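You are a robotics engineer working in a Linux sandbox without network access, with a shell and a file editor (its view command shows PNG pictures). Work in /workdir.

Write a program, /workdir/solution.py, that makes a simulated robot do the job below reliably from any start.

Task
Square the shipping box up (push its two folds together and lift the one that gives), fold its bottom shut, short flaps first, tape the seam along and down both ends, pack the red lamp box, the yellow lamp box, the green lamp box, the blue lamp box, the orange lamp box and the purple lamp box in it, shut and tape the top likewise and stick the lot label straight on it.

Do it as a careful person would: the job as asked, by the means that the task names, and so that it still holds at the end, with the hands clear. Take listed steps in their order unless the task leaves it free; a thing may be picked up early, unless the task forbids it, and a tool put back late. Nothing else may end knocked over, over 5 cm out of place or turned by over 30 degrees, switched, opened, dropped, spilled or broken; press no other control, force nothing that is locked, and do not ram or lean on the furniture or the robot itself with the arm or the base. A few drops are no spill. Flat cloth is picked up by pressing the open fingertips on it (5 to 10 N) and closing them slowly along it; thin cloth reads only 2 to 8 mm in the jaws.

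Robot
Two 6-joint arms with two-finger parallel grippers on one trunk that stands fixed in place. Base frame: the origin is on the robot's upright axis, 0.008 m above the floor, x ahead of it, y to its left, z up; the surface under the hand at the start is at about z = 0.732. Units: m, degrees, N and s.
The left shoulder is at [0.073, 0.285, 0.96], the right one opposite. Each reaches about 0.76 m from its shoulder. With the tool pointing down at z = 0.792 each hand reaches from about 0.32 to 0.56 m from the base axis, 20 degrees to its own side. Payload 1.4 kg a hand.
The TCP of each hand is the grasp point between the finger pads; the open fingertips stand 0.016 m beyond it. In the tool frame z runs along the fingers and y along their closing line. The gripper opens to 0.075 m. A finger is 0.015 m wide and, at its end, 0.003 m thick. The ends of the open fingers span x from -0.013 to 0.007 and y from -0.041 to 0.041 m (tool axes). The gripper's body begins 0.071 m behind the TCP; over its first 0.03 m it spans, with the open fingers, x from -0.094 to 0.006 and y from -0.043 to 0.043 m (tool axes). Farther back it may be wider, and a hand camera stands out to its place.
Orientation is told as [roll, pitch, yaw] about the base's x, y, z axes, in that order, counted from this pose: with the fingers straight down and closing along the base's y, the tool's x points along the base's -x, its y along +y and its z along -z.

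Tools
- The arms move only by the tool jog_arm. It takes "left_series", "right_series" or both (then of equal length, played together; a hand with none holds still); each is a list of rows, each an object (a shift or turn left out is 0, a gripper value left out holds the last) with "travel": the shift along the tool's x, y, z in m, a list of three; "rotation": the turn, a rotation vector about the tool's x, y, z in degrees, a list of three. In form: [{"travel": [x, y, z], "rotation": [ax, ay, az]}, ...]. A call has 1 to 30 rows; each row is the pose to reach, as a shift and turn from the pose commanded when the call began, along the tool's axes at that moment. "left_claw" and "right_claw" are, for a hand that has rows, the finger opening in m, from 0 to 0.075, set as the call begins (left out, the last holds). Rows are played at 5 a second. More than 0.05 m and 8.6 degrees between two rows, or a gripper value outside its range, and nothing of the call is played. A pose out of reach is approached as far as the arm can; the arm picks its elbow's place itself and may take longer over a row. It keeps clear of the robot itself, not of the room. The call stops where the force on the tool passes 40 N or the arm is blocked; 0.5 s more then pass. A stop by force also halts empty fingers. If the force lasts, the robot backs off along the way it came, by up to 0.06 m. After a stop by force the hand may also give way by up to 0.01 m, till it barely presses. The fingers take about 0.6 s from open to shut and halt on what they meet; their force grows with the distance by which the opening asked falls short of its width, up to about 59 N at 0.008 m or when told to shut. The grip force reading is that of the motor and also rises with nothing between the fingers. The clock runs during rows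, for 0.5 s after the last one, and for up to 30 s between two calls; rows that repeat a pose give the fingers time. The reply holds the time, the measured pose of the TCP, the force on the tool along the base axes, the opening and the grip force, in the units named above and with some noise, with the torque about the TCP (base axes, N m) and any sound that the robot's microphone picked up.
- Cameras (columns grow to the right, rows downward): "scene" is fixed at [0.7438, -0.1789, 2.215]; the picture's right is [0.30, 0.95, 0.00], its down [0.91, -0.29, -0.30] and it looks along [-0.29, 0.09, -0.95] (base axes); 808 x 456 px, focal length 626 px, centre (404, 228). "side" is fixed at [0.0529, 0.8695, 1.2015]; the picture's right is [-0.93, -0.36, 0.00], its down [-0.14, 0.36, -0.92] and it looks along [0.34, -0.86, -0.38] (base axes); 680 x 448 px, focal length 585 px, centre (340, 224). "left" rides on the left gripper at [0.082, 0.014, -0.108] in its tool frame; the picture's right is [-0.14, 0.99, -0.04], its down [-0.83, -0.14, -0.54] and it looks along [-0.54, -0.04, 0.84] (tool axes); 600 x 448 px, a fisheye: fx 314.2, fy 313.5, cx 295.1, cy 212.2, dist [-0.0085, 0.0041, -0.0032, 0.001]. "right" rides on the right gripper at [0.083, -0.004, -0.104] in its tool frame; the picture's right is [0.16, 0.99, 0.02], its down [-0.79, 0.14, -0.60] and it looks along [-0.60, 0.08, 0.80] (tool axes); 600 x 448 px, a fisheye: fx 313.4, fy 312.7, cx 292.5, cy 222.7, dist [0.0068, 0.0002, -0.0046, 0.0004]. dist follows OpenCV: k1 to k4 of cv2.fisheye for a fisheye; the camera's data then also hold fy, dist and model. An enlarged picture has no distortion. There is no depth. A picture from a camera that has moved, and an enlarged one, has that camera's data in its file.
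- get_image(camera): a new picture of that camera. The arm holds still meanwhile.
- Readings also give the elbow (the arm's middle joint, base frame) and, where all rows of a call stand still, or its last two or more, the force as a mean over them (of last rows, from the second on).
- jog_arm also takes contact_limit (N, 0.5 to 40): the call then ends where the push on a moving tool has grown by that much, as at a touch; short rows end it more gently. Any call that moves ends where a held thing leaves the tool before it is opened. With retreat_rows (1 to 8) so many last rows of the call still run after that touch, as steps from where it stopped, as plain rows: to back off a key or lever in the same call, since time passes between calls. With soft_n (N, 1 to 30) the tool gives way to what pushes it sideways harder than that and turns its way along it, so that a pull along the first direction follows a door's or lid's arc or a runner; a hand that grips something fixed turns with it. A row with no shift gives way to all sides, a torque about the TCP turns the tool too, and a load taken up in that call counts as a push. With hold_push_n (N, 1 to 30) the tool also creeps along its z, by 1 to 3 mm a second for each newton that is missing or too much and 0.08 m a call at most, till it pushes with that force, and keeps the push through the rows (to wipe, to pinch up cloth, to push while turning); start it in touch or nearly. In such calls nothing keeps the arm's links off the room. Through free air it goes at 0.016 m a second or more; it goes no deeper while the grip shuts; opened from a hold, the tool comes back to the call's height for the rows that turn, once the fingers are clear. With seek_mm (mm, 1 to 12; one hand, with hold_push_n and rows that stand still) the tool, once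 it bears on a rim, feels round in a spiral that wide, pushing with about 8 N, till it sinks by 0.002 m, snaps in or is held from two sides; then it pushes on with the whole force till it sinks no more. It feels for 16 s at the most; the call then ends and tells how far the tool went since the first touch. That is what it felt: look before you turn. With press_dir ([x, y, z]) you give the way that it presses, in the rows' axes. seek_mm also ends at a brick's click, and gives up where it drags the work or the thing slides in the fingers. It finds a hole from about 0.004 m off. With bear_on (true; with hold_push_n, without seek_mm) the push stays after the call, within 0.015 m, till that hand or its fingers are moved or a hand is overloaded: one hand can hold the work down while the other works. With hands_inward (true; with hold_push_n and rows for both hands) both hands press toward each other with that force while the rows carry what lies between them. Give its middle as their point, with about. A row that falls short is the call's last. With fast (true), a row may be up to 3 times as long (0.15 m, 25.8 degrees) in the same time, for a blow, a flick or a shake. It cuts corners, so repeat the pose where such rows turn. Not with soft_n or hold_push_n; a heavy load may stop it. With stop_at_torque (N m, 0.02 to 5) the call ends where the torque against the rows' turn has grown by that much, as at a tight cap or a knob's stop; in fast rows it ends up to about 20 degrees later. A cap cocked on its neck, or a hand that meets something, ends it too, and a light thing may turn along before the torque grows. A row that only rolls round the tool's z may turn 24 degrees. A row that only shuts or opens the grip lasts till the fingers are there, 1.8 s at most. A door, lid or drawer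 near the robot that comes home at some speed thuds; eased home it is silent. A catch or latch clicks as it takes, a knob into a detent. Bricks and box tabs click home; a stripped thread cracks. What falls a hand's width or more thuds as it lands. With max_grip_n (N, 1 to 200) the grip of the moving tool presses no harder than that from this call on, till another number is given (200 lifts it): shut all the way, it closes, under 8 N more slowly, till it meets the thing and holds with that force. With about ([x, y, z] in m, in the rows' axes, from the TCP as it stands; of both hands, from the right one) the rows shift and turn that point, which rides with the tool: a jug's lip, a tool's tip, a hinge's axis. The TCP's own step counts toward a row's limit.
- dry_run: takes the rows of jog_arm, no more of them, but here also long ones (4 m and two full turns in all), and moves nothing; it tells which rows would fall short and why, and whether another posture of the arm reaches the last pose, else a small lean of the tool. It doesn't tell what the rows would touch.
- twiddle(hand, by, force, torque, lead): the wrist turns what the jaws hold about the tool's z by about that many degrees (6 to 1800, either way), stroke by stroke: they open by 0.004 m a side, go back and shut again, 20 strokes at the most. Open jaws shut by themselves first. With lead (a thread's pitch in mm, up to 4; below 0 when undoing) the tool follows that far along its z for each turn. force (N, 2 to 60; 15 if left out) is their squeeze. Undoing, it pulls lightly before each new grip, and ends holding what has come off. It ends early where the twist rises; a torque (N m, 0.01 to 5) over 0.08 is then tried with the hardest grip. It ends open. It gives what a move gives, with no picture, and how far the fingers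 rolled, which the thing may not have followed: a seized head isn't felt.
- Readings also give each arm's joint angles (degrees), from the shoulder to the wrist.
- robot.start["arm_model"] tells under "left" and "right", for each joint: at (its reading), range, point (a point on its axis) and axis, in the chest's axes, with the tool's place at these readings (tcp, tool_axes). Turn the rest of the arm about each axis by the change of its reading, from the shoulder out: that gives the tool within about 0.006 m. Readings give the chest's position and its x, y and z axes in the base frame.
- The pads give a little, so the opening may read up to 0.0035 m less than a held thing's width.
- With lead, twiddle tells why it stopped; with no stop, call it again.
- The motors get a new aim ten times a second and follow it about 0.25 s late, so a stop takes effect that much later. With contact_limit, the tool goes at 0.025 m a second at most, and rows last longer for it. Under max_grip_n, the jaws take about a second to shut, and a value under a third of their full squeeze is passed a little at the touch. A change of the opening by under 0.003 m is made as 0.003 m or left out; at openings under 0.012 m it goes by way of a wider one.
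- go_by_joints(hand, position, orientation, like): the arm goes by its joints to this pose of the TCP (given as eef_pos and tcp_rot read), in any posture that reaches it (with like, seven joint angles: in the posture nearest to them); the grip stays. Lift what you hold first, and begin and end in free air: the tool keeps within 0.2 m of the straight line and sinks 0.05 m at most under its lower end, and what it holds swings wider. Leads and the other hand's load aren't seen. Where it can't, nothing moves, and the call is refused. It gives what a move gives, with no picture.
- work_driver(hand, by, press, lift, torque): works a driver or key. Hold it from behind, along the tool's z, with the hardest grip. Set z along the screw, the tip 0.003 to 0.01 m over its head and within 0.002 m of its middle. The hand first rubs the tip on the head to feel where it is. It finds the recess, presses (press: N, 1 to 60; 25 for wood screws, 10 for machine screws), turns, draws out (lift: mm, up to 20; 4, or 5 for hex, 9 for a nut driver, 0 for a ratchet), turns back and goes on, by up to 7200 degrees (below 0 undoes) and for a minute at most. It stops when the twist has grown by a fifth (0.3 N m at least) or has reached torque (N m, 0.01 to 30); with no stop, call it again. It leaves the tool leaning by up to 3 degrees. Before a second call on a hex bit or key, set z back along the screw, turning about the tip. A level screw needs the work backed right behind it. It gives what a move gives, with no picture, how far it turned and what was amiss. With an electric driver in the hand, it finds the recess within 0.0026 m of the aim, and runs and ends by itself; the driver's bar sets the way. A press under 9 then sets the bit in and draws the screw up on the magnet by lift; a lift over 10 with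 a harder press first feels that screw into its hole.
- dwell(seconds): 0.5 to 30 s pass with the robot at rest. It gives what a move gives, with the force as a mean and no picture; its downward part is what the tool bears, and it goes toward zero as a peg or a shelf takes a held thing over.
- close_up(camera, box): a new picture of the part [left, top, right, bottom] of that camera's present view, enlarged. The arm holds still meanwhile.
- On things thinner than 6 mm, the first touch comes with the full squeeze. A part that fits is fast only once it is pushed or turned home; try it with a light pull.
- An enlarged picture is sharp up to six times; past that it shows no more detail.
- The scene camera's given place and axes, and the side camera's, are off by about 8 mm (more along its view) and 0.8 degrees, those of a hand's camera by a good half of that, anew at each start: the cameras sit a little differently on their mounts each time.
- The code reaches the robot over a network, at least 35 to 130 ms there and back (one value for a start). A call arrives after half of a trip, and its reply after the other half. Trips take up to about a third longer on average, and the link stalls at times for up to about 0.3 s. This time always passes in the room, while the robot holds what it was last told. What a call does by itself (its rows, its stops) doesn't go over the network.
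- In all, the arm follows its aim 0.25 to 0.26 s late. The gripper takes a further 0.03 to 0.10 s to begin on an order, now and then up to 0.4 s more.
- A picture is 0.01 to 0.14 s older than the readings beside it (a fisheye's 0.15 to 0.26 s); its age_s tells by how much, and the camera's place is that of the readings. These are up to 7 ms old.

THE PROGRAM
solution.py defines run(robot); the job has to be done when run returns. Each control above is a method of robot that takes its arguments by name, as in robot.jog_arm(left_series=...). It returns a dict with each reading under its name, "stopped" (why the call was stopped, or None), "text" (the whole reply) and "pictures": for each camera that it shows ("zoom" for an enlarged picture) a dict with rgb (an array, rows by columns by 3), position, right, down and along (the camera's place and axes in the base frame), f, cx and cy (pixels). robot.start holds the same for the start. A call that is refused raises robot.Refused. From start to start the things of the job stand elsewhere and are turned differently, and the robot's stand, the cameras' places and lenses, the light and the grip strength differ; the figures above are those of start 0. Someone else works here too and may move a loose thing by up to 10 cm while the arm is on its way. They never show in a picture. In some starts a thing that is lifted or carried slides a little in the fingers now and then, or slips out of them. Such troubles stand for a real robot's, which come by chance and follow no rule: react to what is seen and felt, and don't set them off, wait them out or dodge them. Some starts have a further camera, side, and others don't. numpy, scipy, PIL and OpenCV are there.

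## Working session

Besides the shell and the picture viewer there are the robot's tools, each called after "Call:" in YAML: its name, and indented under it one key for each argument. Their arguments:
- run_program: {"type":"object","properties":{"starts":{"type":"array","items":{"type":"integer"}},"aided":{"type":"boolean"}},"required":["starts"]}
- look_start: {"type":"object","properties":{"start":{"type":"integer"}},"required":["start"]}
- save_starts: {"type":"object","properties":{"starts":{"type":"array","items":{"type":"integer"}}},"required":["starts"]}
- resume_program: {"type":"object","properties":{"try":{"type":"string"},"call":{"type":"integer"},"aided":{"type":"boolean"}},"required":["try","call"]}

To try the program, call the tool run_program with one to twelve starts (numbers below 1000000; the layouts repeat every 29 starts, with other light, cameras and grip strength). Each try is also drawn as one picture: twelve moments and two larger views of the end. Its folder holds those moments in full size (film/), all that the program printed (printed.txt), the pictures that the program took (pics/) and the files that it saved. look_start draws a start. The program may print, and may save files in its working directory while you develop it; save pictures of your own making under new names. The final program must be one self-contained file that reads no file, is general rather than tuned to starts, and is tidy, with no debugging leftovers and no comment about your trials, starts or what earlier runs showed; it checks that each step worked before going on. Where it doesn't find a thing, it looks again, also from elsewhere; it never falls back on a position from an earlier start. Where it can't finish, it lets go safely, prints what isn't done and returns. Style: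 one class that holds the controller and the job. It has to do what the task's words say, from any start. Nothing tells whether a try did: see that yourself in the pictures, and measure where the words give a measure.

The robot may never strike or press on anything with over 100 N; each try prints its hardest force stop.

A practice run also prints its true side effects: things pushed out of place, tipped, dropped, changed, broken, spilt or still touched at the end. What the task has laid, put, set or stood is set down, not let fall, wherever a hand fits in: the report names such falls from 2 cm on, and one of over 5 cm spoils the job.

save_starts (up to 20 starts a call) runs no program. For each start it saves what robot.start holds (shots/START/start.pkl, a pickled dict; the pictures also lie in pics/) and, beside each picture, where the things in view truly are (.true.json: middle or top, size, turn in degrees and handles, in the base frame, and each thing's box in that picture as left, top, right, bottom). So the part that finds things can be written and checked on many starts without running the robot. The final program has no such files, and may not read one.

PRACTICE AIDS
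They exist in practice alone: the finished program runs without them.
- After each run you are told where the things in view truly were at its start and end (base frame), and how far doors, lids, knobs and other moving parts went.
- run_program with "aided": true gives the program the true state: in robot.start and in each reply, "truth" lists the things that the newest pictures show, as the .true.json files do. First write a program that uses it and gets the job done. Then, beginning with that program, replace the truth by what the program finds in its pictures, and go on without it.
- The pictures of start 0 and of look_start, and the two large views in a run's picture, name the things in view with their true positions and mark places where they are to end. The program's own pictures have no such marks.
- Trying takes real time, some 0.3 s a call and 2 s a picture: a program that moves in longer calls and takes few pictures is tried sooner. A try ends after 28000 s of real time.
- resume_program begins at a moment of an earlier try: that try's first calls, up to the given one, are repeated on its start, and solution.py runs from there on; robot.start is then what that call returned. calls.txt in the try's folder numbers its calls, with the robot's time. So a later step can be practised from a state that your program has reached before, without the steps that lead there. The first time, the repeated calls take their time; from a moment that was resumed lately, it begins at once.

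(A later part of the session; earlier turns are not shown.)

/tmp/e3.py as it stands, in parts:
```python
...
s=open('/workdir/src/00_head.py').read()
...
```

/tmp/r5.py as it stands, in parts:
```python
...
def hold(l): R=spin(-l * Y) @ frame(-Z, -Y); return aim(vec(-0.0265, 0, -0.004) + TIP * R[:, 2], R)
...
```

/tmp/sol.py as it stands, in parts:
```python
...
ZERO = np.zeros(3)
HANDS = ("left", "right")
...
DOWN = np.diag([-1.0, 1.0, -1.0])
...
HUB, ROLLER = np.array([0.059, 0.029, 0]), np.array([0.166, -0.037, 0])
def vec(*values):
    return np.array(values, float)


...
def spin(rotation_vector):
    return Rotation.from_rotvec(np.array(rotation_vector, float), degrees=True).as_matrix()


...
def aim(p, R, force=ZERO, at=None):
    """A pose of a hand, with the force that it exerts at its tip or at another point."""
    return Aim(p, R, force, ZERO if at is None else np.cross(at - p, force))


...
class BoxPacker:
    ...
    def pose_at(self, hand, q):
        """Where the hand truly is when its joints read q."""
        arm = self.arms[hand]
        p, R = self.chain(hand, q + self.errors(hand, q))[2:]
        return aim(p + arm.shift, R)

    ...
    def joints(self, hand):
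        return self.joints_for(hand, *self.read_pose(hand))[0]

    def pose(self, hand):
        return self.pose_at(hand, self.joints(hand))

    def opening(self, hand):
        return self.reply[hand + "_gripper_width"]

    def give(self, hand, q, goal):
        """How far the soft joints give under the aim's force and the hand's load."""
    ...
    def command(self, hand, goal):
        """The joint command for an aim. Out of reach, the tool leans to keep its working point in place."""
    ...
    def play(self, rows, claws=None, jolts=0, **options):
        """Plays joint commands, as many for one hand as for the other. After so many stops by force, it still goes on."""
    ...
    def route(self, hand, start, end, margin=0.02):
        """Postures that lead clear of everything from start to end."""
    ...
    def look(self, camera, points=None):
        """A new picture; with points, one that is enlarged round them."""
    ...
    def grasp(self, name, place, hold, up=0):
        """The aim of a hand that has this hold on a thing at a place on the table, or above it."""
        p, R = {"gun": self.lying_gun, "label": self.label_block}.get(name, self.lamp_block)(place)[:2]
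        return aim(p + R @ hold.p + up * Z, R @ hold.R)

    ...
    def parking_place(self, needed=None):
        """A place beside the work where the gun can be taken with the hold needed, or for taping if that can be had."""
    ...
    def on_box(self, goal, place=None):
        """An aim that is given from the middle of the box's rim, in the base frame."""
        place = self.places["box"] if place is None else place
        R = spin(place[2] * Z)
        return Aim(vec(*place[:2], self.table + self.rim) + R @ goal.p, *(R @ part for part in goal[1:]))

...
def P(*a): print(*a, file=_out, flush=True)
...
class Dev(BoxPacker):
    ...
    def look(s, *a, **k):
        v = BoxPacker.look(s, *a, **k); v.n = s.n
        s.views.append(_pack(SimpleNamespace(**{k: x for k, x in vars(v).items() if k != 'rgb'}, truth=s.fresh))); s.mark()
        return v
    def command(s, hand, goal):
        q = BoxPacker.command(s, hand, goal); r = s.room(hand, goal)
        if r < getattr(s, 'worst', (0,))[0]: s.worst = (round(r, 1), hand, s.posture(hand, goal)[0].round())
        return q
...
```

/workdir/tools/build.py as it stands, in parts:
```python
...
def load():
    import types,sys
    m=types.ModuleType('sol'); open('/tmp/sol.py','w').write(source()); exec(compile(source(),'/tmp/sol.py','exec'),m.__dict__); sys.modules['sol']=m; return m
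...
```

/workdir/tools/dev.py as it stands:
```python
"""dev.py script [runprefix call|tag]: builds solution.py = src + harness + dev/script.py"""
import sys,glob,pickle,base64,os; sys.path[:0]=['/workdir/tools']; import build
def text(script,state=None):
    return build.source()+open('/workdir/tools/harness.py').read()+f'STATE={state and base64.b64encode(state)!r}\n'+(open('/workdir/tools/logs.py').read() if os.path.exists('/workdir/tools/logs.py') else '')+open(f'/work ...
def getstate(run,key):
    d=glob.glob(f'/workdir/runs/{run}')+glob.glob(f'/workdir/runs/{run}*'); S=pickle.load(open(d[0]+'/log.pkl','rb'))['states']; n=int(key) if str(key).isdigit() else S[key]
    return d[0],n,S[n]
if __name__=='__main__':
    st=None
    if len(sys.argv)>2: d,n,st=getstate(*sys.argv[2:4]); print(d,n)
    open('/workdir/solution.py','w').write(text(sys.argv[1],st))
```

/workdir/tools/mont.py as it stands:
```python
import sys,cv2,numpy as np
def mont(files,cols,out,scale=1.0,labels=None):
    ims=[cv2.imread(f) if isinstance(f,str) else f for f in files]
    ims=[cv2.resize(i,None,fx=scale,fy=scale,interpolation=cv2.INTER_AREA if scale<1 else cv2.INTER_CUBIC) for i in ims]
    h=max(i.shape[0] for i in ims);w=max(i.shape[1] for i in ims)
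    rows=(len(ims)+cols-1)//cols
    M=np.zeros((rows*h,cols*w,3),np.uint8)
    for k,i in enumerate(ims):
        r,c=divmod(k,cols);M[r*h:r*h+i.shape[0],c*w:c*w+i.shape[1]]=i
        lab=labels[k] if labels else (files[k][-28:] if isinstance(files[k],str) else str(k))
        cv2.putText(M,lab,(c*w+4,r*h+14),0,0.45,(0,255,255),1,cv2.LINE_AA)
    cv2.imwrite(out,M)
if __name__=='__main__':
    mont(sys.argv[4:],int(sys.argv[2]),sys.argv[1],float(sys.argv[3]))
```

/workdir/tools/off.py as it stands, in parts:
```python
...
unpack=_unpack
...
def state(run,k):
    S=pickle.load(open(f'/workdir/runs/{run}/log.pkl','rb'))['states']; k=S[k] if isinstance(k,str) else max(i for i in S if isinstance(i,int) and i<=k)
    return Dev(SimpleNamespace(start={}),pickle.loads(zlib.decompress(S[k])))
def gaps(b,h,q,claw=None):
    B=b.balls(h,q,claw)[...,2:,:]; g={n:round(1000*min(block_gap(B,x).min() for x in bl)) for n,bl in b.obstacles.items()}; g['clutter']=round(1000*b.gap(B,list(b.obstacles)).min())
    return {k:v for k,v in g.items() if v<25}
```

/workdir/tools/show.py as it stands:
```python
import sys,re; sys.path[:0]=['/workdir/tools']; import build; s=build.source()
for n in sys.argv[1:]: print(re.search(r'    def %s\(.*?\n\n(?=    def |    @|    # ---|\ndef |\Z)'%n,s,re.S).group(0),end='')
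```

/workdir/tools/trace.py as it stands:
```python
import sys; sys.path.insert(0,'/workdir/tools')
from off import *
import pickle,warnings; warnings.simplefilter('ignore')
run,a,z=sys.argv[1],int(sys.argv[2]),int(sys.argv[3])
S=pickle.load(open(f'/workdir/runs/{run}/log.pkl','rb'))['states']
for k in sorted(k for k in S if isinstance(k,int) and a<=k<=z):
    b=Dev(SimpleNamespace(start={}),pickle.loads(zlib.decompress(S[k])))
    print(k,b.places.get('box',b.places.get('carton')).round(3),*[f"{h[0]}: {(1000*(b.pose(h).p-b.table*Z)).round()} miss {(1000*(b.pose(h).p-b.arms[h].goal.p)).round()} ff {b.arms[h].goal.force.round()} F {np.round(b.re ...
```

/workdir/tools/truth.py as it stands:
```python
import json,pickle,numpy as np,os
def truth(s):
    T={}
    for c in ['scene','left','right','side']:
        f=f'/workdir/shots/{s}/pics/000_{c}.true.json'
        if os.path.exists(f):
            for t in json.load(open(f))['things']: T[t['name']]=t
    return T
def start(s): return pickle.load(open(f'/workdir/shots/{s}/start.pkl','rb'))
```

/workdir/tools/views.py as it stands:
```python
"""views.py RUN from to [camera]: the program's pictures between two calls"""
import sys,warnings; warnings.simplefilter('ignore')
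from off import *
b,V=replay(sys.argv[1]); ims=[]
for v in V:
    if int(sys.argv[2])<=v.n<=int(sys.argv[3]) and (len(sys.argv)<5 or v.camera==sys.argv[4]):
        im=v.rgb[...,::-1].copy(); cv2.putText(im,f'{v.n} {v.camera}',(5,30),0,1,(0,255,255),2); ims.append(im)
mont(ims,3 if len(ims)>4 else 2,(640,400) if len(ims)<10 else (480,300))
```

```bash
cd /workdir; cat > /tmp/c48.py <<'E'
import sys,glob; sys.path.insert(0,'/workdir/tools')
from off import *
b=state('131_start187',75); p=b.parking_place(); print(p,b.places['gun'],b.places['label'])
b=state('131_start187',83); l=b.arms['left'].load; print(l.hold.R[2], b.opening('left'))
g=b.grasp('gun',p,l.hold,.045); end=b.command('left',g); way=b.route('left',b.joints('left'),end-b.give('left',end,g))
Q=[b.joints('left')]+way
for a,z in zip(Q,Q[1:]):
    for q in np.linspace(a,z,6):
        ps=b.pose_at('left',q); R=ps.R@l.hold.R.T; print(q.round(),(ps.p-b.table*Z).round(3),'gun x',R[:,0].round(2),'z',R[:,2].round(2),gaps(b,'left',q))
b=state('131_start187',88); print(b.n,b.joints('left'))
E
./py /tmp/c48.py; ./py tools/mont.py view/a.png 2 1 runs/131_start187/pics/109_zoom.png runs/131_start187/pics/115_left.png runs/131_start187/pics/122_left.png runs/131_start187/pics/099_left.png
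```

```text
[  0.3753   0.509  124.4728] [ 0.4382  0.3612 -1.4764] [  0.4959   0.5378 -66.3103   0.0751]
[-0.454  0.    -0.891] 0.0218
[-11.  18. 132.   2.  83. -14.] [0.415 0.362 0.05 ] gun x [ 1.   -0.04  0.01] z [-0.01  0.    1.  ] {}
[-11.  15. 129.   6.  83. -14.] [0.425 0.363 0.074] gun x [ 1.   -0.04  0.03] z [-0.03 -0.    1.  ] {}
[-11.  12. 126.  10.  83. -14.] [0.432 0.364 0.099] gun x [ 1.   -0.05  0.05] z [-0.05 -0.    1.  ] {}
[-11.   9. 124.  15.  83. -14.] [0.437 0.365 0.124] gun x [ 1.   -0.05  0.08] z [-0.08 -0.01  1.  ] {}
[-11.   6. 121.  19.  83. -14.] [0.44  0.366 0.151] gun x [ 0.99 -0.05  0.1 ] z [-0.1  -0.01  0.99] {}
[-11.   3. 118.  23.  83. -14.] [0.441 0.365 0.177] gun x [ 0.99 -0.05  0.12] z [-0.12 -0.01  0.99] {}
[-11.   3. 118.  23.  83. -14.] [0.441 0.365 0.177] gun x [ 0.99 -0.05  0.12] z [-0.12 -0.01  0.99] {}
[-14.   8. 112.  32.  90.   8.] [0.426 0.385 0.17 ] gun x [ 0.92  0.4  -0.03] z [-0.01  0.08  1.  ] {}
[-17.  12. 106.  42.  97.  31.] [0.415 0.406 0.166] gun x [ 0.64  0.76 -0.13] z [0.03 0.15 0.99] {}
[-19.  16. 100.  51. 104.  54.] [0.406 0.432 0.164] gun x [ 0.24  0.96 -0.15] z [0.02 0.15 0.99] {}
[-22.  21.  95.  60. 112.  77.] [0.396 0.464 0.164] gun x [-0.19  0.98 -0.08] z [0.   0.09 1.  ] {}
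[-24.  25.  89.  69. 119.  99.] [0.383 0.501 0.168] gun x [-0.56  0.83  0.04] z [ 0.01 -0.05  1.  ] {}
[-24.  25.  89.  69. 119.  99.] [0.383 0.501 0.168] gun x [-0.56  0.83  0.04] z [ 0.01 -0.05  1.  ] {}
[-24.  27.  91.  65. 118.  99.] [0.386 0.5   0.145] gun x [-0.56  0.83  0.03] z [ 0.01 -0.04  1.  ] {}
[-24.  29.  93.  61. 118.  99.] [0.388 0.499 0.122] gun x [-0.56  0.83  0.02] z [ 0.01 -0.03  1.  ] {}
[-24.  31.  96.  57. 117.  99.] [0.389 0.497 0.099] gun x [-0.56  0.83  0.02] z [ 0.   -0.02  1.  ] {}
[-24.  33.  98.  52. 116.  99.] [0.388 0.495 0.077] gun x [-0.57  0.82  0.01] z [ 0.   -0.01  1.  ] {}
[-24.  35. 101.  48. 116. 100.] [0.386 0.492 0.055] gun x [-0.57  0.82 -0.  ] z [0. 0. 1.] {}
83 [-11.4253  18.08   131.5916   1.6156  83.2824 -14.3588]
```

View /workdir/view/a.png

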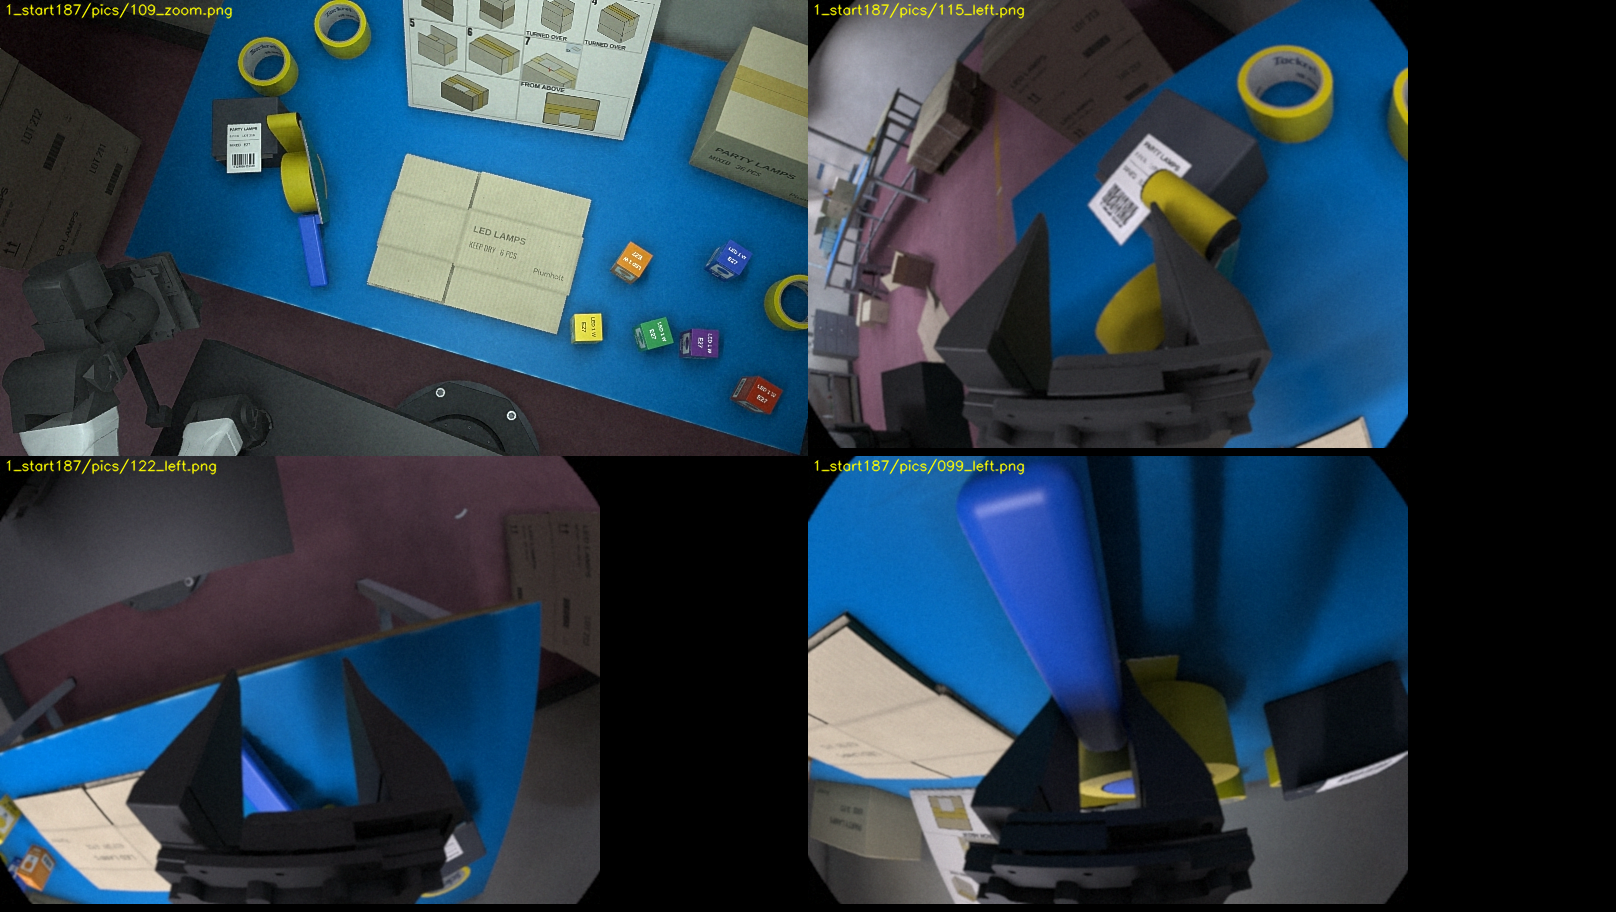

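```bash
cd /workdir; cat > dev/d63.py <<'E'
def main(s):
    p=vec(0.3753,0.509,124.4728); l=s.arms['left'].load; arm=s.arms['left']
    g=s.grasp('gun',p,l.hold,.045); end=s.command('left',g); way=s.route('left',s.joints('left'),end-s.give('left',end,g))
    way = [np.clip(q + s.give('left', q, g), arm.low, arm.high) for q in way[:-1]] + [end]
    def rep():
        s.look('left'); t=s.fresh.get('blue tape gun',{}); P(s.n,s.pose('left').p,s.opening('left'),s.reply['left_grasp_force'],s.reply['left_ft_force'],t.get('centre'),t.get('yaw'),t.get('tilt'))
    rep()
    for q in (way[0],(way[0]+way[1])/2,way[1],way[2]):
        s.play({'left':[q]}); rep()
E
cd tools; ../py dev.py d63 131_start187 83
```

```text
/workdir/runs/131_start187 83
```

Call:
resume_program:
  try: "131_start187"
  call: 83
  aided: true

```text
start 187: the program ran to its end; ended at 145 s after 5 calls; force stops 0; side effects: none; picture: runs/132_start187/film.png
truly, at the start (base frame, m): shipping box middle [0.492, 0.159, 0.733], turned -84.0 degrees; red lamp box middle [0.411, -0.474, 0.772], turned -100.0 degrees; shipping box inside top [0.443, 0.154, 0.81], turned -84.0 degrees; yellow lamp box middle [0.412, -0.155, 0.772], turned -158.0 degrees; green lamp box middle [0.445, -0.269, 0.772], turned -144.0 degrees; blue lamp box middle [0.621, -0.353, 0.772], turned -103.0 degrees; orange lamp box middle [0.554, -0.19, 0.772], turned 78.0 degrees; purple lamp box middle [0.459, -0.352, 0.772], turned -163.0 degrees; lot label middle [0.495, 0.534, 0.806], turned -66.0 degrees; shipping box back bottom flap middle [0.414, 0.0, 0.742], turned to 0.0 degrees (shut 90.0, open 0.0); shipping box front bottom flap middle [0.399, 0.149, 0.733], turned to 0.0 degrees (shut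 90.0, open 0.0); shipping box left bottom flap middle [0.399, 0.185, 0.74], turned to 0.0 degrees (shut 90.0, open 0.0); shipping box right bottom flap middle [0.422, -0.034, 0.736], turned to -0.0 degrees (shut 90.0, open 0.0); shipping box back wall middle [0.508, 0.01, 0.742], turned to 178.0 degrees (shut 90.0, open 0.0); shipping box left wall middle [0.488, 0.194, 0.74], turned to 2.0 degrees (shut 90.0, open 0.0); shipping box back top flap middle [0.601, 0.02, 0.742], turned to 0.0 degrees (shut 90.0, open 0.0)
truly, at the end (base frame, m): shipping box middle [0.492, 0.159, 0.733], turned -84.0 degrees; red lamp box middle [0.411, -0.474, 0.772], turned -100.0 degrees; shipping box inside top [0.443, 0.154, 0.81], turned -84.0 degrees; yellow lamp box middle [0.412, -0.155, 0.772], turned -158.0 degrees; green lamp box middle [0.445, -0.269, 0.772], turned -144.0 degrees; blue lamp box middle [0.621, -0.353, 0.772], turned -103.0 degrees; orange lamp box middle [0.554, -0.19, 0.772], turned 78.0 degrees; purple lamp box middle [0.459, -0.352, 0.772], turned -163.0 degrees; lot label middle [0.495, 0.534, 0.806], turned -66.0 degrees; blue tape gun middle [0.462, 0.366, 0.76], turned -1.0 degrees; label feeder middle [0.53, 0.55, 0.769], turned -66.0 degrees; shipping box left wall middle [0.488, 0.194, 0.74], turned to 2.0 degrees (shut 90.0, open 0.0); shipping box left bottom flap middle [0.399, 0.185, 0.74], turned to 0.0 degrees (shut 90.0, open 0.0); shipping box left top flap middle [0.578, 0.203, 0.74], turned to 0.0 degrees (shut 90.0, open 0.0); shipping box front bottom flap middle [0.399, 0.149, 0.733], turned to 0.0 degrees (shut 90.0, open 0.0); shipping box front top flap middle [0.585, 0.169, 0.733], turned to 0.0 degrees (shut 90.0, open 0.0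)
truly, parts that move: shipping box back bottom flap turns from 90 (shut) to 0 (open) degrees: 0 at the start, 0 to 0 on the way, 0 at the end; shipping box front bottom flap turns from 90 (shut) to 0 (open) degrees: 0 at the start, 0 to 0 on the way, 0 at the end; shipping box left bottom flap turns from 90 (shut) to 0 (open) degrees: 0 at the start, 0 to 0 on the way, 0 at the end; shipping box right bottom flap turns from 90 (shut) to 0 (open) degrees: -0 at the start, -0 to -0 on the way, -0 at the end; shipping box back wall turns from 90 (shut) to 0 (open) degrees: 178 at the start, 178 to 178 on the way, 178 at the end; shipping box left wall turns from 90 (shut) to 0 (open) degrees: 2 at the start, 2 to 2 on the way, 2 at the end; shipping box back top flap turns from 90 (shut) to 0 (open) degrees: 0 at the start, 0 to 0 on the way, 0 at the end; shipping box left top flap turns from 90 (shut) to 0 (open) degrees: 0 at the start, 0 to 0 on the way, 0 at the end
```

```bash
cd /workdir; cat runs/132*/out.txt | cut -c1-180 | head -12; ./py tools/mont.py view/a.png 5 0.5 $(ls runs/132*/pics/*left.png | tail -5)
```

```text
85 [0.4153 0.3615 0.7796] 0.0218 58.9 [-0.1, 0.2, -4.4] [0.46, 0.375, 0.796] -2.0 0
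[86] !! stopped in row 4 (left hand): the held thing left the tool; the commanded pose is now the measured one
ABORT Traceback (most recent call last):
  File "solution.py", line 2244, in run
    try: main(s)
         ~~~~^^^
  File "solution.py", line 2264, in main
    s.play({'left':[q]}); rep()
    ~~~~~~^^^^^^^^^^^^^^
  File "solution.py", line 434, in play
    self.recover({hand: q[done + max(0, row - 2)] for hand, q in rows.items()}, lags)
    ~~~~~~~~~~~~^^^^^^^^^^^^^^^^^^^^^^^^^^^^^^^^^^^^^^^^^^^^^^^^^^^^^^^^^^^^^^^^^^^^^
```

View /workdir/view/a.png

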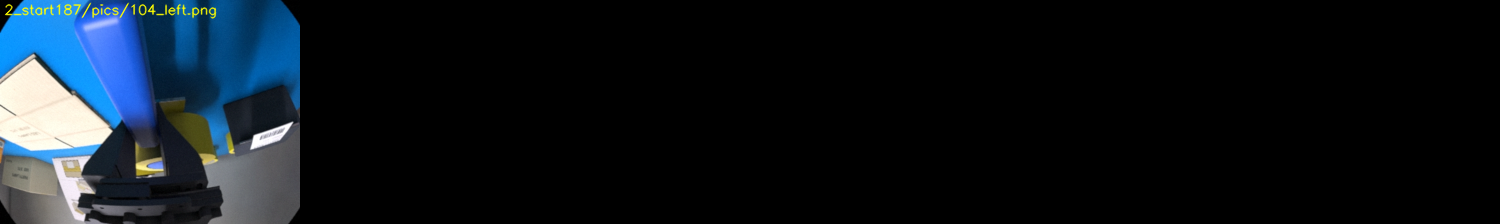

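```bash
cd /workdir; grep -h -B1 -A0 'heard: snap' runs/1[23]*_*/out.txt | grep -o ' -\?[0-9]*R*\[[0-9]*\] !! heard: snap' | wc -l; grep -l ' [0-9]*R*S' runs/11[6-9]*/out.txt runs/1[23]*/out.txt | xargs grep -o '.\{30\} [0-9]\+R*S[RS]*\|^ [0-9]\+R*S[RS]*' | cut -c6-; cd tools; ../py views.py 131_start126 230 262
```

```text
100
```

View /workdir/view/a.png

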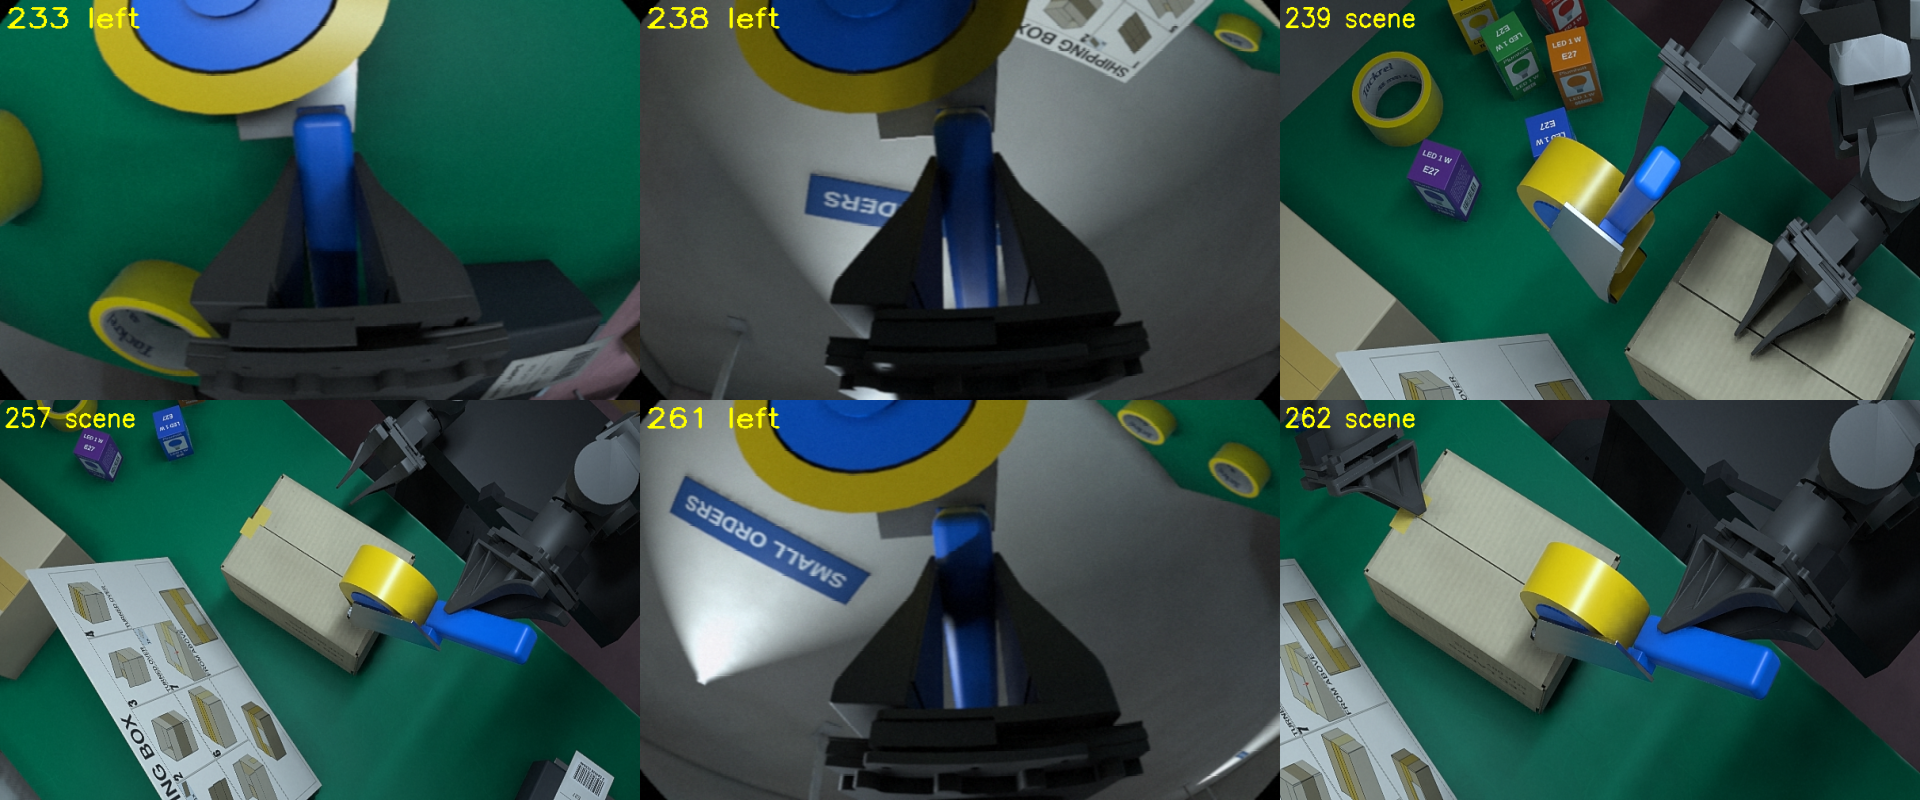

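```bash
cd /workdir; cat > /tmp/c49.py <<'E'
import sys,glob; sys.path.insert(0,'/workdir/tools')
from off import *
for run in sys.argv[1:]:
    V=unpack(pickle.load(open(f'/workdir/runs/{run}/log.pkl','rb'))['views'])
    for v in V:
        t=v.truth.get('blue tape gun'); 
        if not t or v.camera!='scene' or t['centre'][2]<.85: continue
        b=state(run,v.n); l=b.arms['left'].load
        if not l: continue
        ps=b.pose('left'); R=ps.R@l.hold.R.T; p=ps.p-R@l.hold.p; B=spin(b.places['box'][2]*Z)
        c=p+R@vec(.0255,.0135,0); i=v.truth.get('shipping box inside'); 
        print(run,v.n,'true-est',(1000*(t['centre']-c)@B).round(),'roller',(1000*(p+R@ROLLER-b.on_box(aim(ZERO,DOWN)).p)@B).round(),'box err',i and (1000*(i['top']-b.on_box(aim(ZERO,DOWN)).p)@B).round(),'yaw',t['yaw'],round(b.places['box'][2]),i and i['yaw'],'tilt',t['tilt'],'axis',(R[:,2]@B).round(3))
print(t)
E
./py /tmp/c49.py 131_start126 131_start184 124_start126 131_start183 | cut -c1-260
```

```text
131_start126 239 true-est [ 6. 23.  3.] roller [148.   0.   2.] box err [-4.  2. -5.] yaw -70.0 -73 -72.0 tilt 91 axis [-0.003 -1.    -0.007]
131_start126 257 true-est [ 8. 22.  7.] roller [-92.  -4.   6.] box err [ 1.  0. -5.] yaw -74.0 -73 -72.0 tilt 89 axis [-0.006 -1.     0.013]
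131_start126 262 true-est [ 9. 21.  7.] roller [-97.   0.   6.] box err [-3.  4. -5.] yaw -74.0 -71 -72.0 tilt 89 axis [-0.048 -0.998  0.027]
131_start126 276 true-est [ 8. 21.  8.] roller [-94.  -6.   5.] box err [-2.  4. -5.] yaw -71.0 -71 -72.0 tilt 90 axis [-0.007 -1.     0.016]
131_start126 290 true-est [ 8. 22.  7.] roller [-92.  -2.   6.] box err [-1.  3. -5.] yaw -71.0 -71 -73.0 tilt 90 axis [-0.009 -1.     0.015]
131_start184 212 true-est [6. 6. 5.] roller [152.   4.   5.] box err [ 1.  1. -5.] yaw -63.0 -66 -65.0 tilt 91 axis [ 0.004 -1.    -0.021]
131_start184 231 true-est [6. 6. 9.] roller [-95.  -6.   5.] box err [ 3. -1. -5.] yaw -67.0 -66 -65.0 tilt 89 axis [-0.001 -1.     0.008]
131_start184 237 true-est [7. 7. 9.] roller [-98.  -8.   5.] box err [ 0.  0. -5.] yaw -67.0 -66 -65.0 tilt 89 axis [-0.01 -1.    0.02]
131_start184 469 true-est [5. 6. 3.] roller [153.   7.   6.] box err [   1.    1. -107.] yaw -68.0 -70 -70.0 tilt 91 axis [ 0.009 -1.    -0.02 ]
131_start184 485 true-est [8. 5. 8.] roller [-94.  -7.   4.] box err [   3.    1. -107.] yaw -72.0 -70 -70.0 tilt 89 axis [-0.004 -1.     0.016]
131_start184 490 true-est [9. 6. 8.] roller [-97. -10.   5.] box err [   1.    1. -107.] yaw -72.0 -70 -70.0 tilt 89 axis [-0.013 -1.     0.025]
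124_start126 209 true-est [6. 5. 5.] roller [151.   6.   1.] box err [-4.  2. -6.] yaw -72.0 -74 -73.0 tilt 91 axis [ 0.01  -1.    -0.024]
124_start126 228 true-est [6. 5. 4.] roller [152.   1.   5.] box err [-1.  8. -7.] yaw -75.0 -74 -73.0 tilt 90 axis [-0.001 -1.    -0.004]
124_start126 231 true-est [6. 5. 4.] roller [148.  -4.   5.] box err [-4.  2. -7.] yaw -75.0 -74 -73.0 tilt 90 axis [ 0.    -1.    -0.004]
124_start126 249 true-est [6. 5. 9.] roller [-93.  -4.   4.] box err [-2. -0. -6.] yaw -77.0 -74 -73.0 tilt 88 axis [-0.006 -1.     0.016]
124_start126 255 true-est [7. 5. 9.] roller [-96.   3.   4.] box err [-5.  5. -6.] yaw -77.0 -72 -73.0 tilt 88 axis [-0.049 -0.999  0.023]
131_start183 188 true-est [ 1. -9.  2.] roller [150.   7.   4.] box err [-1.  0. -5.] yaw -60.0 -64 -65.0 tilt 92 axis [ 0.012 -0.999 -0.031]
131_start183 206 true-est [ 1. -6.  5.] roller [-93.  15.   8.] box err [-1. -1. -5.] yaw -66.0 -64 -65.0 tilt 90 axis [-0.009 -1.     0.003]
131_start183 211 true-est [ 2. -7.  5.] roller [-94.  15.   9.] box err [-2.  0. -5.] yaw -66.0 -64 -65.0 tilt 90 axis [-0.008 -1.     0.005]
131_start183 438 true-est [ 2. -5. -4.] roller [150.  14.   6.] box err [   1.    1. -107.] yaw -68.0 -66 -66.0 tilt 89 axis [ 0.028 -0.998 -0.062]
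131_start183 454 true-est [ 5. -3.  2.] roller [-91.  11.  11.] box err [   1.    1. -107.] yaw -74.0 -66 -66.0 tilt 86 axis [-0.01  -1.     0.004]
131_start183 459 true-est [ 6. -4.  1.] roller [-93.   9.  11.] box err [  -1.    1. -107.] yaw -74.0 -66 -66.0 tilt 86 axis [-0.015 -1.     0.013]
None
```

```bash
cd /workdir; ./py tools/trace.py 131_start126 226 236 | cut -c1-110; cd tools; ../py show.py fit search only_hue spot_gun; cat > /tmp/c50.py <<'E'
import sys,glob; sys.path.insert(0,'/workdir/tools')
from off import *
b=state('131_start126',232); print(b.places['gun'],b.truth['blue tape gun']['centre'],b.table,b.arms['left'].offsets,b.arms['left'].shift, b.joints('left'),gaps(b,'left',b.joints('left')))
for r in ('124_start126','131_start184'):
    b=state(r,'s5'); print(b.places['gun'],b.truth['blue tape gun']['centre'],b.table,b.arms['left'].offsets,b.arms['left'].shift)
E
../py /tmp/c50.py
```

```text
226 [  0.425   0.075 -73.213  87.872] l: [227. 406. 297.] miss [ 1. -0.  2.] ff [0. 0. 0.] F [-0.  0.  1.] r: 
227 [  0.431   0.077 -72.929  87.828] l: [518. 437.  91.] miss [-2. -0.  1.] ff [0. 0. 0.] F [5. 2. 0.] r: [45
229 [  0.431   0.077 -72.929  87.828] l: [518. 437.  90.] miss [-1.  0.  1.] ff [0. 0. 0.] F [ 0. -0.  0.] r: 
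230 [  0.431   0.077 -72.929  87.828] l: [514. 436.  31.] miss [ 1.  2. 21.] ff [0. 0. 0.] F [1. 2. 7.] r: [45
233 [  0.431   0.077 -72.929  87.828] l: [513. 434.  26.] miss [-0.  1. 16.] ff [0. 0. 0.] F [-0.  1.  5.] r: 
234 [  0.431   0.077 -72.929  87.828] l: [512. 431.  47.] miss [-1. -2. -3.] ff [0. 0. 0.] F [ 0. -0. -5.] r: 
235 [  0.431   0.077 -72.929  87.828] l: [367. 350. 436.] miss [-1.  3.  4.] ff [0. 0. 0.] F [ 2. -0. -1.] r: 
236 [  0.431   0.077 -72.929  87.828] l: [481. -25. 377.] miss [-2.  2.  2.] ff [0. 0. 0.] F [-1.  1. -3.] r: 
    def fit(self, views, likenesses, shape, guess, spreads, reaches=(16, 8, 4)):
        """The numbers at which shape(numbers) best fits the views, and the share of its edge that is met."""
        guess, spreads = np.array(guess, float), np.array(spreads, float)
        steps = np.zeros(len(guess))
        for reach in reaches:
            solids = shape(guess + steps * spreads)
            found = [self.edges(view, likeness, solids, reach) for view, likeness in zip(views, likenesses)]

            def misses(trial):
                moved = shape(guess + trial * spreads)
                off = np.concatenate([self.misfit(edges, moved) for edges in found]) * 4 / reach
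                return np.r_[0.6 * np.sign(off) * np.sqrt(np.log1p(off ** 2)), trial]
            steps = least_squares(misses, steps, max_nfev=15, ftol=1e-4).x
        solids = shape(guess + steps * spreads)
        met = sum((np.abs(self.misfit(edges, solids)) < 2.5).sum() for edges in found)
        return guess + steps * spreads, met / max(20, sum(edges.sought for edges in found))

    def search(self, view, likeness, shape, guess, reach, yaws, depth=0):
        """The place within reach of the guess and the yaw at which shape(x, y, yaw, ...) best covers its colour.

        Sides that reach depth below the shape may have any colour.
        """
        likeness = likeness * self.unhidden(view)
        eye = self.camera_pose(view.camera, view.q)[0]
        best, best_score = guess, -np.inf
        for yaw in yaws:
            solids = shape(vec(*guess[:2], yaw, *guess[3:]))
            points = np.vstack(solids)
            middle, extent = (points.min(0) + points.max(0)) / 2, np.ptp(points, axis=0)
            cell = max(0.0015, extent.max() / 70)
            span, extra = int((0.75 * np.linalg.norm(extent) + depth / 2) / cell), int(reach / cell) + 1
            ticks = np.arange(-span - extra, span + extra + 1) * cell
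            grid = middle + ticks[:, None, None] * X + ticks[None, :, None] * Y
            inside, body = np.zeros((2, 2 * span + 1, 2 * span + 1), np.float32)
            for solid in solids:
                for mask, points in ((inside, solid), (body, np.vstack([solid, solid - depth * Z]))):
                    cast = eye + (points - eye) * ((middle[2] - eye[2]) / (points[:, 2:] - eye[2]))
                    cv2.fillConvexPoly(mask, cv2.convexHull(np.int32(np.round((cast - middle)[:, 1::-1] / cell + span))), 1)
            template = inside + body - cv2.dilate(body, np.ones((7, 7)))
            scores = cv2.matchTemplate(self.sample(likeness, self.project(view, grid)), template, cv2.TM_CCORR)
            score = scores.max() / np.abs(template).sum()
            if score > best_score:
                shift = (np.array(np.unravel_index(scores.argmax(), scores.shape)) - extra) * cell
                best, best_score = vec(*(guess[:2] + shift), yaw, *guess[3:]), score
        return best, best_score

    def only_hue(self, view, name):
        return np.where(self.hue_likeness(view, name) > 0, np.float32(1), np.float32(-1))

    def spot_gun(self, view, guess, reach):
        def shape(place):
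            return self.gun_faces(*self.lying_gun(place))
        likeness = self.only_hue(view, "blue")
        place, score = self.search(view, likeness, shape, guess, reach, np.arange(-180, 180, 6))
        place, met = self.fit([view], [likeness], shape, place, (0.01, 0.01, 10), (8, 4))
        return place if score > 0.5 and met > 0.5 else None

[  0.5205   0.4125 -71.5017] [0.55, 0.395, 0.762] 0.731981223745337 [-0.4085  0.0439  0.3297 -4.5332 -0.4905  4.4935] [-0.0184  0.004   0.0012] [-26.2194  63.4681  57.6515  64.6791  73.8384  77.4064] {'feeder': 4, 'gun': 10}
[0.3644 0.3684 8.9296] [0.391, 0.386, 0.762] 0.7320438130548922 [-0.4498  0.0032  0.3038 -4.453  -0.5596  4.5069] [-0.0181  0.0041  0.0006]
[  0.5588   0.4675 -49.4797] [0.595, 0.449, 0.762] 0.7318242544282554 [-0.5746  0.0106  0.1658 -4.2074 -0.5417  4.9716] [-0.018   0.0039  0.0003]
```

```bash
cd /workdir; cat > /tmp/c51.py <<'E'
import sys,glob; sys.path.insert(0,'/workdir/tools')
from off import *
import collections
D=collections.defaultdict(list)
for d in sorted(glob.glob('/workdir/runs/12[34]_*')+glob.glob('/workdir/runs/131_*')):
    S=pickle.load(open(d+'/log.pkl','rb'))['states']; K=sorted(k for k in S if isinstance(k,int)); prev=None
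    for k in K:
        st=pickle.loads(zlib.decompress(S[k]))
        for h in HANDS:
            if prev and st['arms'][h][1]['load'] and not prev['arms'][h][1]['load']:
                b=Dev(SimpleNamespace(start={}),prev); n=st['arms'][h][1]['load'][1].get('name'); m=1000*(b.pose(h).p-b.arms[h].goal.p)
                D['gun' if n=='gun' else 'label' if n=='label' else 'lamp'].append(m)
                if np.abs(m).max()>6 and n!='label': print(d[14:],k,n,m.round())
        prev=st
for k,v in D.items(): v=np.array(v); print(k,len(v),v.mean(0),v.std(0))
E
./py /tmp/c51.py; cat src/75_pack.py
```

```text
123_start116 429 gun [ 2.  3. 11.]
123_start154 413 gun [1. 3. 6.]
123_start166 507 gun [-7. -1. 10.]
123_start170 462 gun [3. 1. 8.]
124_start180 369 orange [ 1. -2.  6.]
124_start180 470 gun [-1.  2.  7.]
124_start181 436 gun [0. 3. 8.]
131_start126 233 gun [ 1.  2. 21.]
131_start173 487 gun [3. 0. 7.]
131_start179 479 gun [1. 2. 7.]
131_start185 484 gun [ 3.  4. 11.]
131_start191 438 gun [2. 3. 7.]
gun 144 [0.7346 0.3166 3.7885] [1.2719 1.3883 2.3269]
lamp 247 [ 0.8464 -0.1076  3.279 ] [0.7054 1.0587 0.9835]
label 28 [ 0.5496 -0.7513 -2.537 ] [1.0966 0.8664 1.6361]
    # ------------------------------------------------------------------ packing

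    @staticmethod
    def lamp_holds(height, leans):
        """Poses of the hand on the upper end of a lamp box, in its frame. Those for a long reach are less deep."""
        return [aim((0.078 - height / 2 - 0.012 * np.hypot(*R[:2, 2])) * Z + (TIP - 0.012 * (abs(lean) > 55)) * R[:, 2], R)
                for lean in leans for R in (spin(yaw * Z) @ spin(lean * Y) @ DOWN for yaw in range(0, 360, 90))]

    def lamp_ease(self, name, place, hold, ignore=()):
        return self.ease("right", [self.grasp(name, place, hold, up) for up in (0, 0.08)], (name, *ignore), place[3] + 0.016)

    def best_lamp_hold(self, name, ignore=()):
        """An upright hold if one can be had; of equal ones, that which is nearest to the hand's pose."""
        def score(hold):
            turn = np.linalg.norm(unspin(self.grasp(name, place, hold).R @ self.pose("right").R.T))
            return self.lamp_ease(name, place, hold, ignore) + 0.45 * (hold.R[2, 2] < -0.99) - 0.3 * hold.R[2, 2] - turn / 2000

        place = self.places[name]
        leans = (45, -45, 55, -55) if place[5] else (0, 15, -15, 30, -30, 45, -45, -56, -66)
        return max(self.lamp_holds(place[4], leans), key=score)

    def take_lamp(self, name):
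        side = self.places[name][3]
        return self.take(name, "right", partial(self.best_lamp_hold, name), side + 0.016, 12, side)

    def set_lamp_down(self, name, hold, rightward=0):
        """Stands the held lamp box where it can be taken upright: near its last place, or so far to the right of that."""
        def place_of(numbers):
            return vec(*numbers, *last[3:5], 0)

        def score(numbers):
            place = place_of(numbers)
            free = min(1, self.on_map(self.inland, place) / 0.02 - 2.5, self.gap(wire([self.lamp_block(place)]), ["table"]) / 0.03)
            if free < 0.5:
                return free - 9
            upright = max(self.lamp_ease(name, place, other) for other in self.lamp_holds(place[4], [0]))
            return free + min(upright, self.lamp_ease(name, place, hold)) - np.linalg.norm((place - last)[:2] + (0, rightward))

        last = self.places[name]
        bounds = [(0.3, 0.56), (-0.55, -0.1 - rightward), (-180, 180)]
        self.set_down("right", place_of(self.choose(score, bounds, 7, 16)), last[3] + 0.016)

    def set_aside(self, name):
        self.set_lamp_down(name, self.take_lamp(name), 0.15)
        self.stand_back("right")

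    def clear_way_to(self, name):
        """Sets aside the lamp boxes that keep the hand from this one."""
        place = self.locate(name, "right")
        if self.lamp_ease(name, place, self.best_lamp_hold(name)) < 0.4:
            goal = self.grasp(name, place, self.best_lamp_hold(name, HUES))
            hand = self.balls("right", self.posture("right", goal)[0], place[3] + 0.016)
            for other in sorted(HUES.keys() & self.obstacles.keys() - {name}, key=lambda other: self.places[other][0]):
                if block_gap(hand, self.obstacles[other][0]) < 0.012:
                    self.set_aside(other)

    @staticmethod
    def way_in(slot, hold, height):
        """Aims that lower a lamp box into its slot. In the far row it leans, which leaves the fingers room."""
        along, across = slot
        far, camera = across > 0, 180 * (along < 0)
        steps = [(0.035, 0.21, 20), (0.03, 0.15, 13), (0.025, 0.1, 8), (0.035, 0.03, 8), (across, 0.004, 8)] if far else \
                [(across + 0.01, 0.21, 20), (across + 0.005, 0.15, 13), (across, 0.1, 4), (across, 0.03, 0), (across, 0.001, 0)]
        turn, floor = spin(90 * round((camera - heading(hold.R[:, 0])) / 90) * Z), BOARD * (1 + bool(along)) - ON_BOTTOM
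        return [aim(vec(along, a, floor + up) + spin(lean * X) @ turn @ (hold.p + height / 2 * Z), spin(lean * X) @ turn @ hold.R)
                for a, up, lean in steps]

    def packing_place(self):
        """Where the right hand reaches all the slots, with room round the lamp boxes."""
        def score(numbers):
            place = vec(*numbers, 90)
            way = [np.c_[walls[:, :3] @ spin(yaw * Z).T + (x, y, 0), walls[:, 3]]
                   for x, y, yaw, _ in np.linspace(self.places["box"], place, 7)[1:]]
            free = min(1, self.gap(way[-1], ("box", "table")) / 0.07, self.on_map(self.inland, place) / 0.02 - 4.5,
                       self.gap(np.vstack(way), ("box", "table", "spot")) / 0.003 - 4)
            room = min(self.room("right", self.on_box(goal, place)) for goal in aims)
            sliding = self.ease_of_both([self.end_aims(place, 0.015, 0.09, out=out) for out in (0, 0.035)], ["box"])
            return 2 * free + min(1, room / 8) + sliding - np.abs(place - self.places["box"]) @ (1, 1, 0.002, 0)

        hold, walls = self.lamp_holds(LAMP_HEIGHT, [0])[0], wire(self.standing_box(vec(0, 0, 0, 90))[::3])
        aims = [goal for slot in SLOTS for goal in self.way_in(slot, hold, LAMP_HEIGHT)[:3]]
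        return vec(*self.choose(score, [(0.37, 0.5), (-0.14, 0.08), (-75, -42)], 10, 8), 90)

    def bring_box_to_lamps(self):
        """Slides the box to where it can be packed. Lamp boxes that stand too close to there are first set aside."""
        for spare in (3, 2, 1, 0):
            self.things_moved()
            place = self.packing_place()
            gap, name = min((block_gap(wire(self.standing_box(place)), self.obstacles[name][0]), name) for name in HUES)
            if gap > 0.03 or not spare:
                break
            self.set_aside(name)
        self.slide_box(place)

    def lower_into_box(self, way):
        """Lowers the held lamp box along its way in. It tells whether it got past its neighbours."""
        self.follow_box()
        self.work({"right": way[:3]}, 0.02)
        self.work({"right": way[3:4]}, 0.012)
        free = self.pose("right").p[2] < self.arms["right"].goal.p[2] + 0.014
        self.work({"right": way[4:] if free else way[2::-1]}, 0.012)
        return free

    def pack(self, name, slot):
        """Stands a lamp box in its slot. One that can't be taken upright is first brought to where it can."""
        self.clear_way_to(name)
        for _ in range(3):
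            hold = self.take_lamp(name)
            if hold.R[2, 2] < -0.99:
                break
            self.set_lamp_down(name, hold)
        self.expect(self.arms["right"].load, f"the right hand gets no upright hold of the {title(name)}")
        side, height = self.places[name][3:5]
        way = self.way_in(slot, hold, height)
        self.travel("right", self.on_box(way[0]))
        self.insist(partial(self.lower_into_box, way), f"the {title(name)} doesn't go in")
        P("   miss", self.release("right", side + 0.01))
        self.work({"right": [shifted(way[-1], 0.03 * Z), way[2], shifted(way[1], 0.02 * Z)]}, 0.02)
```

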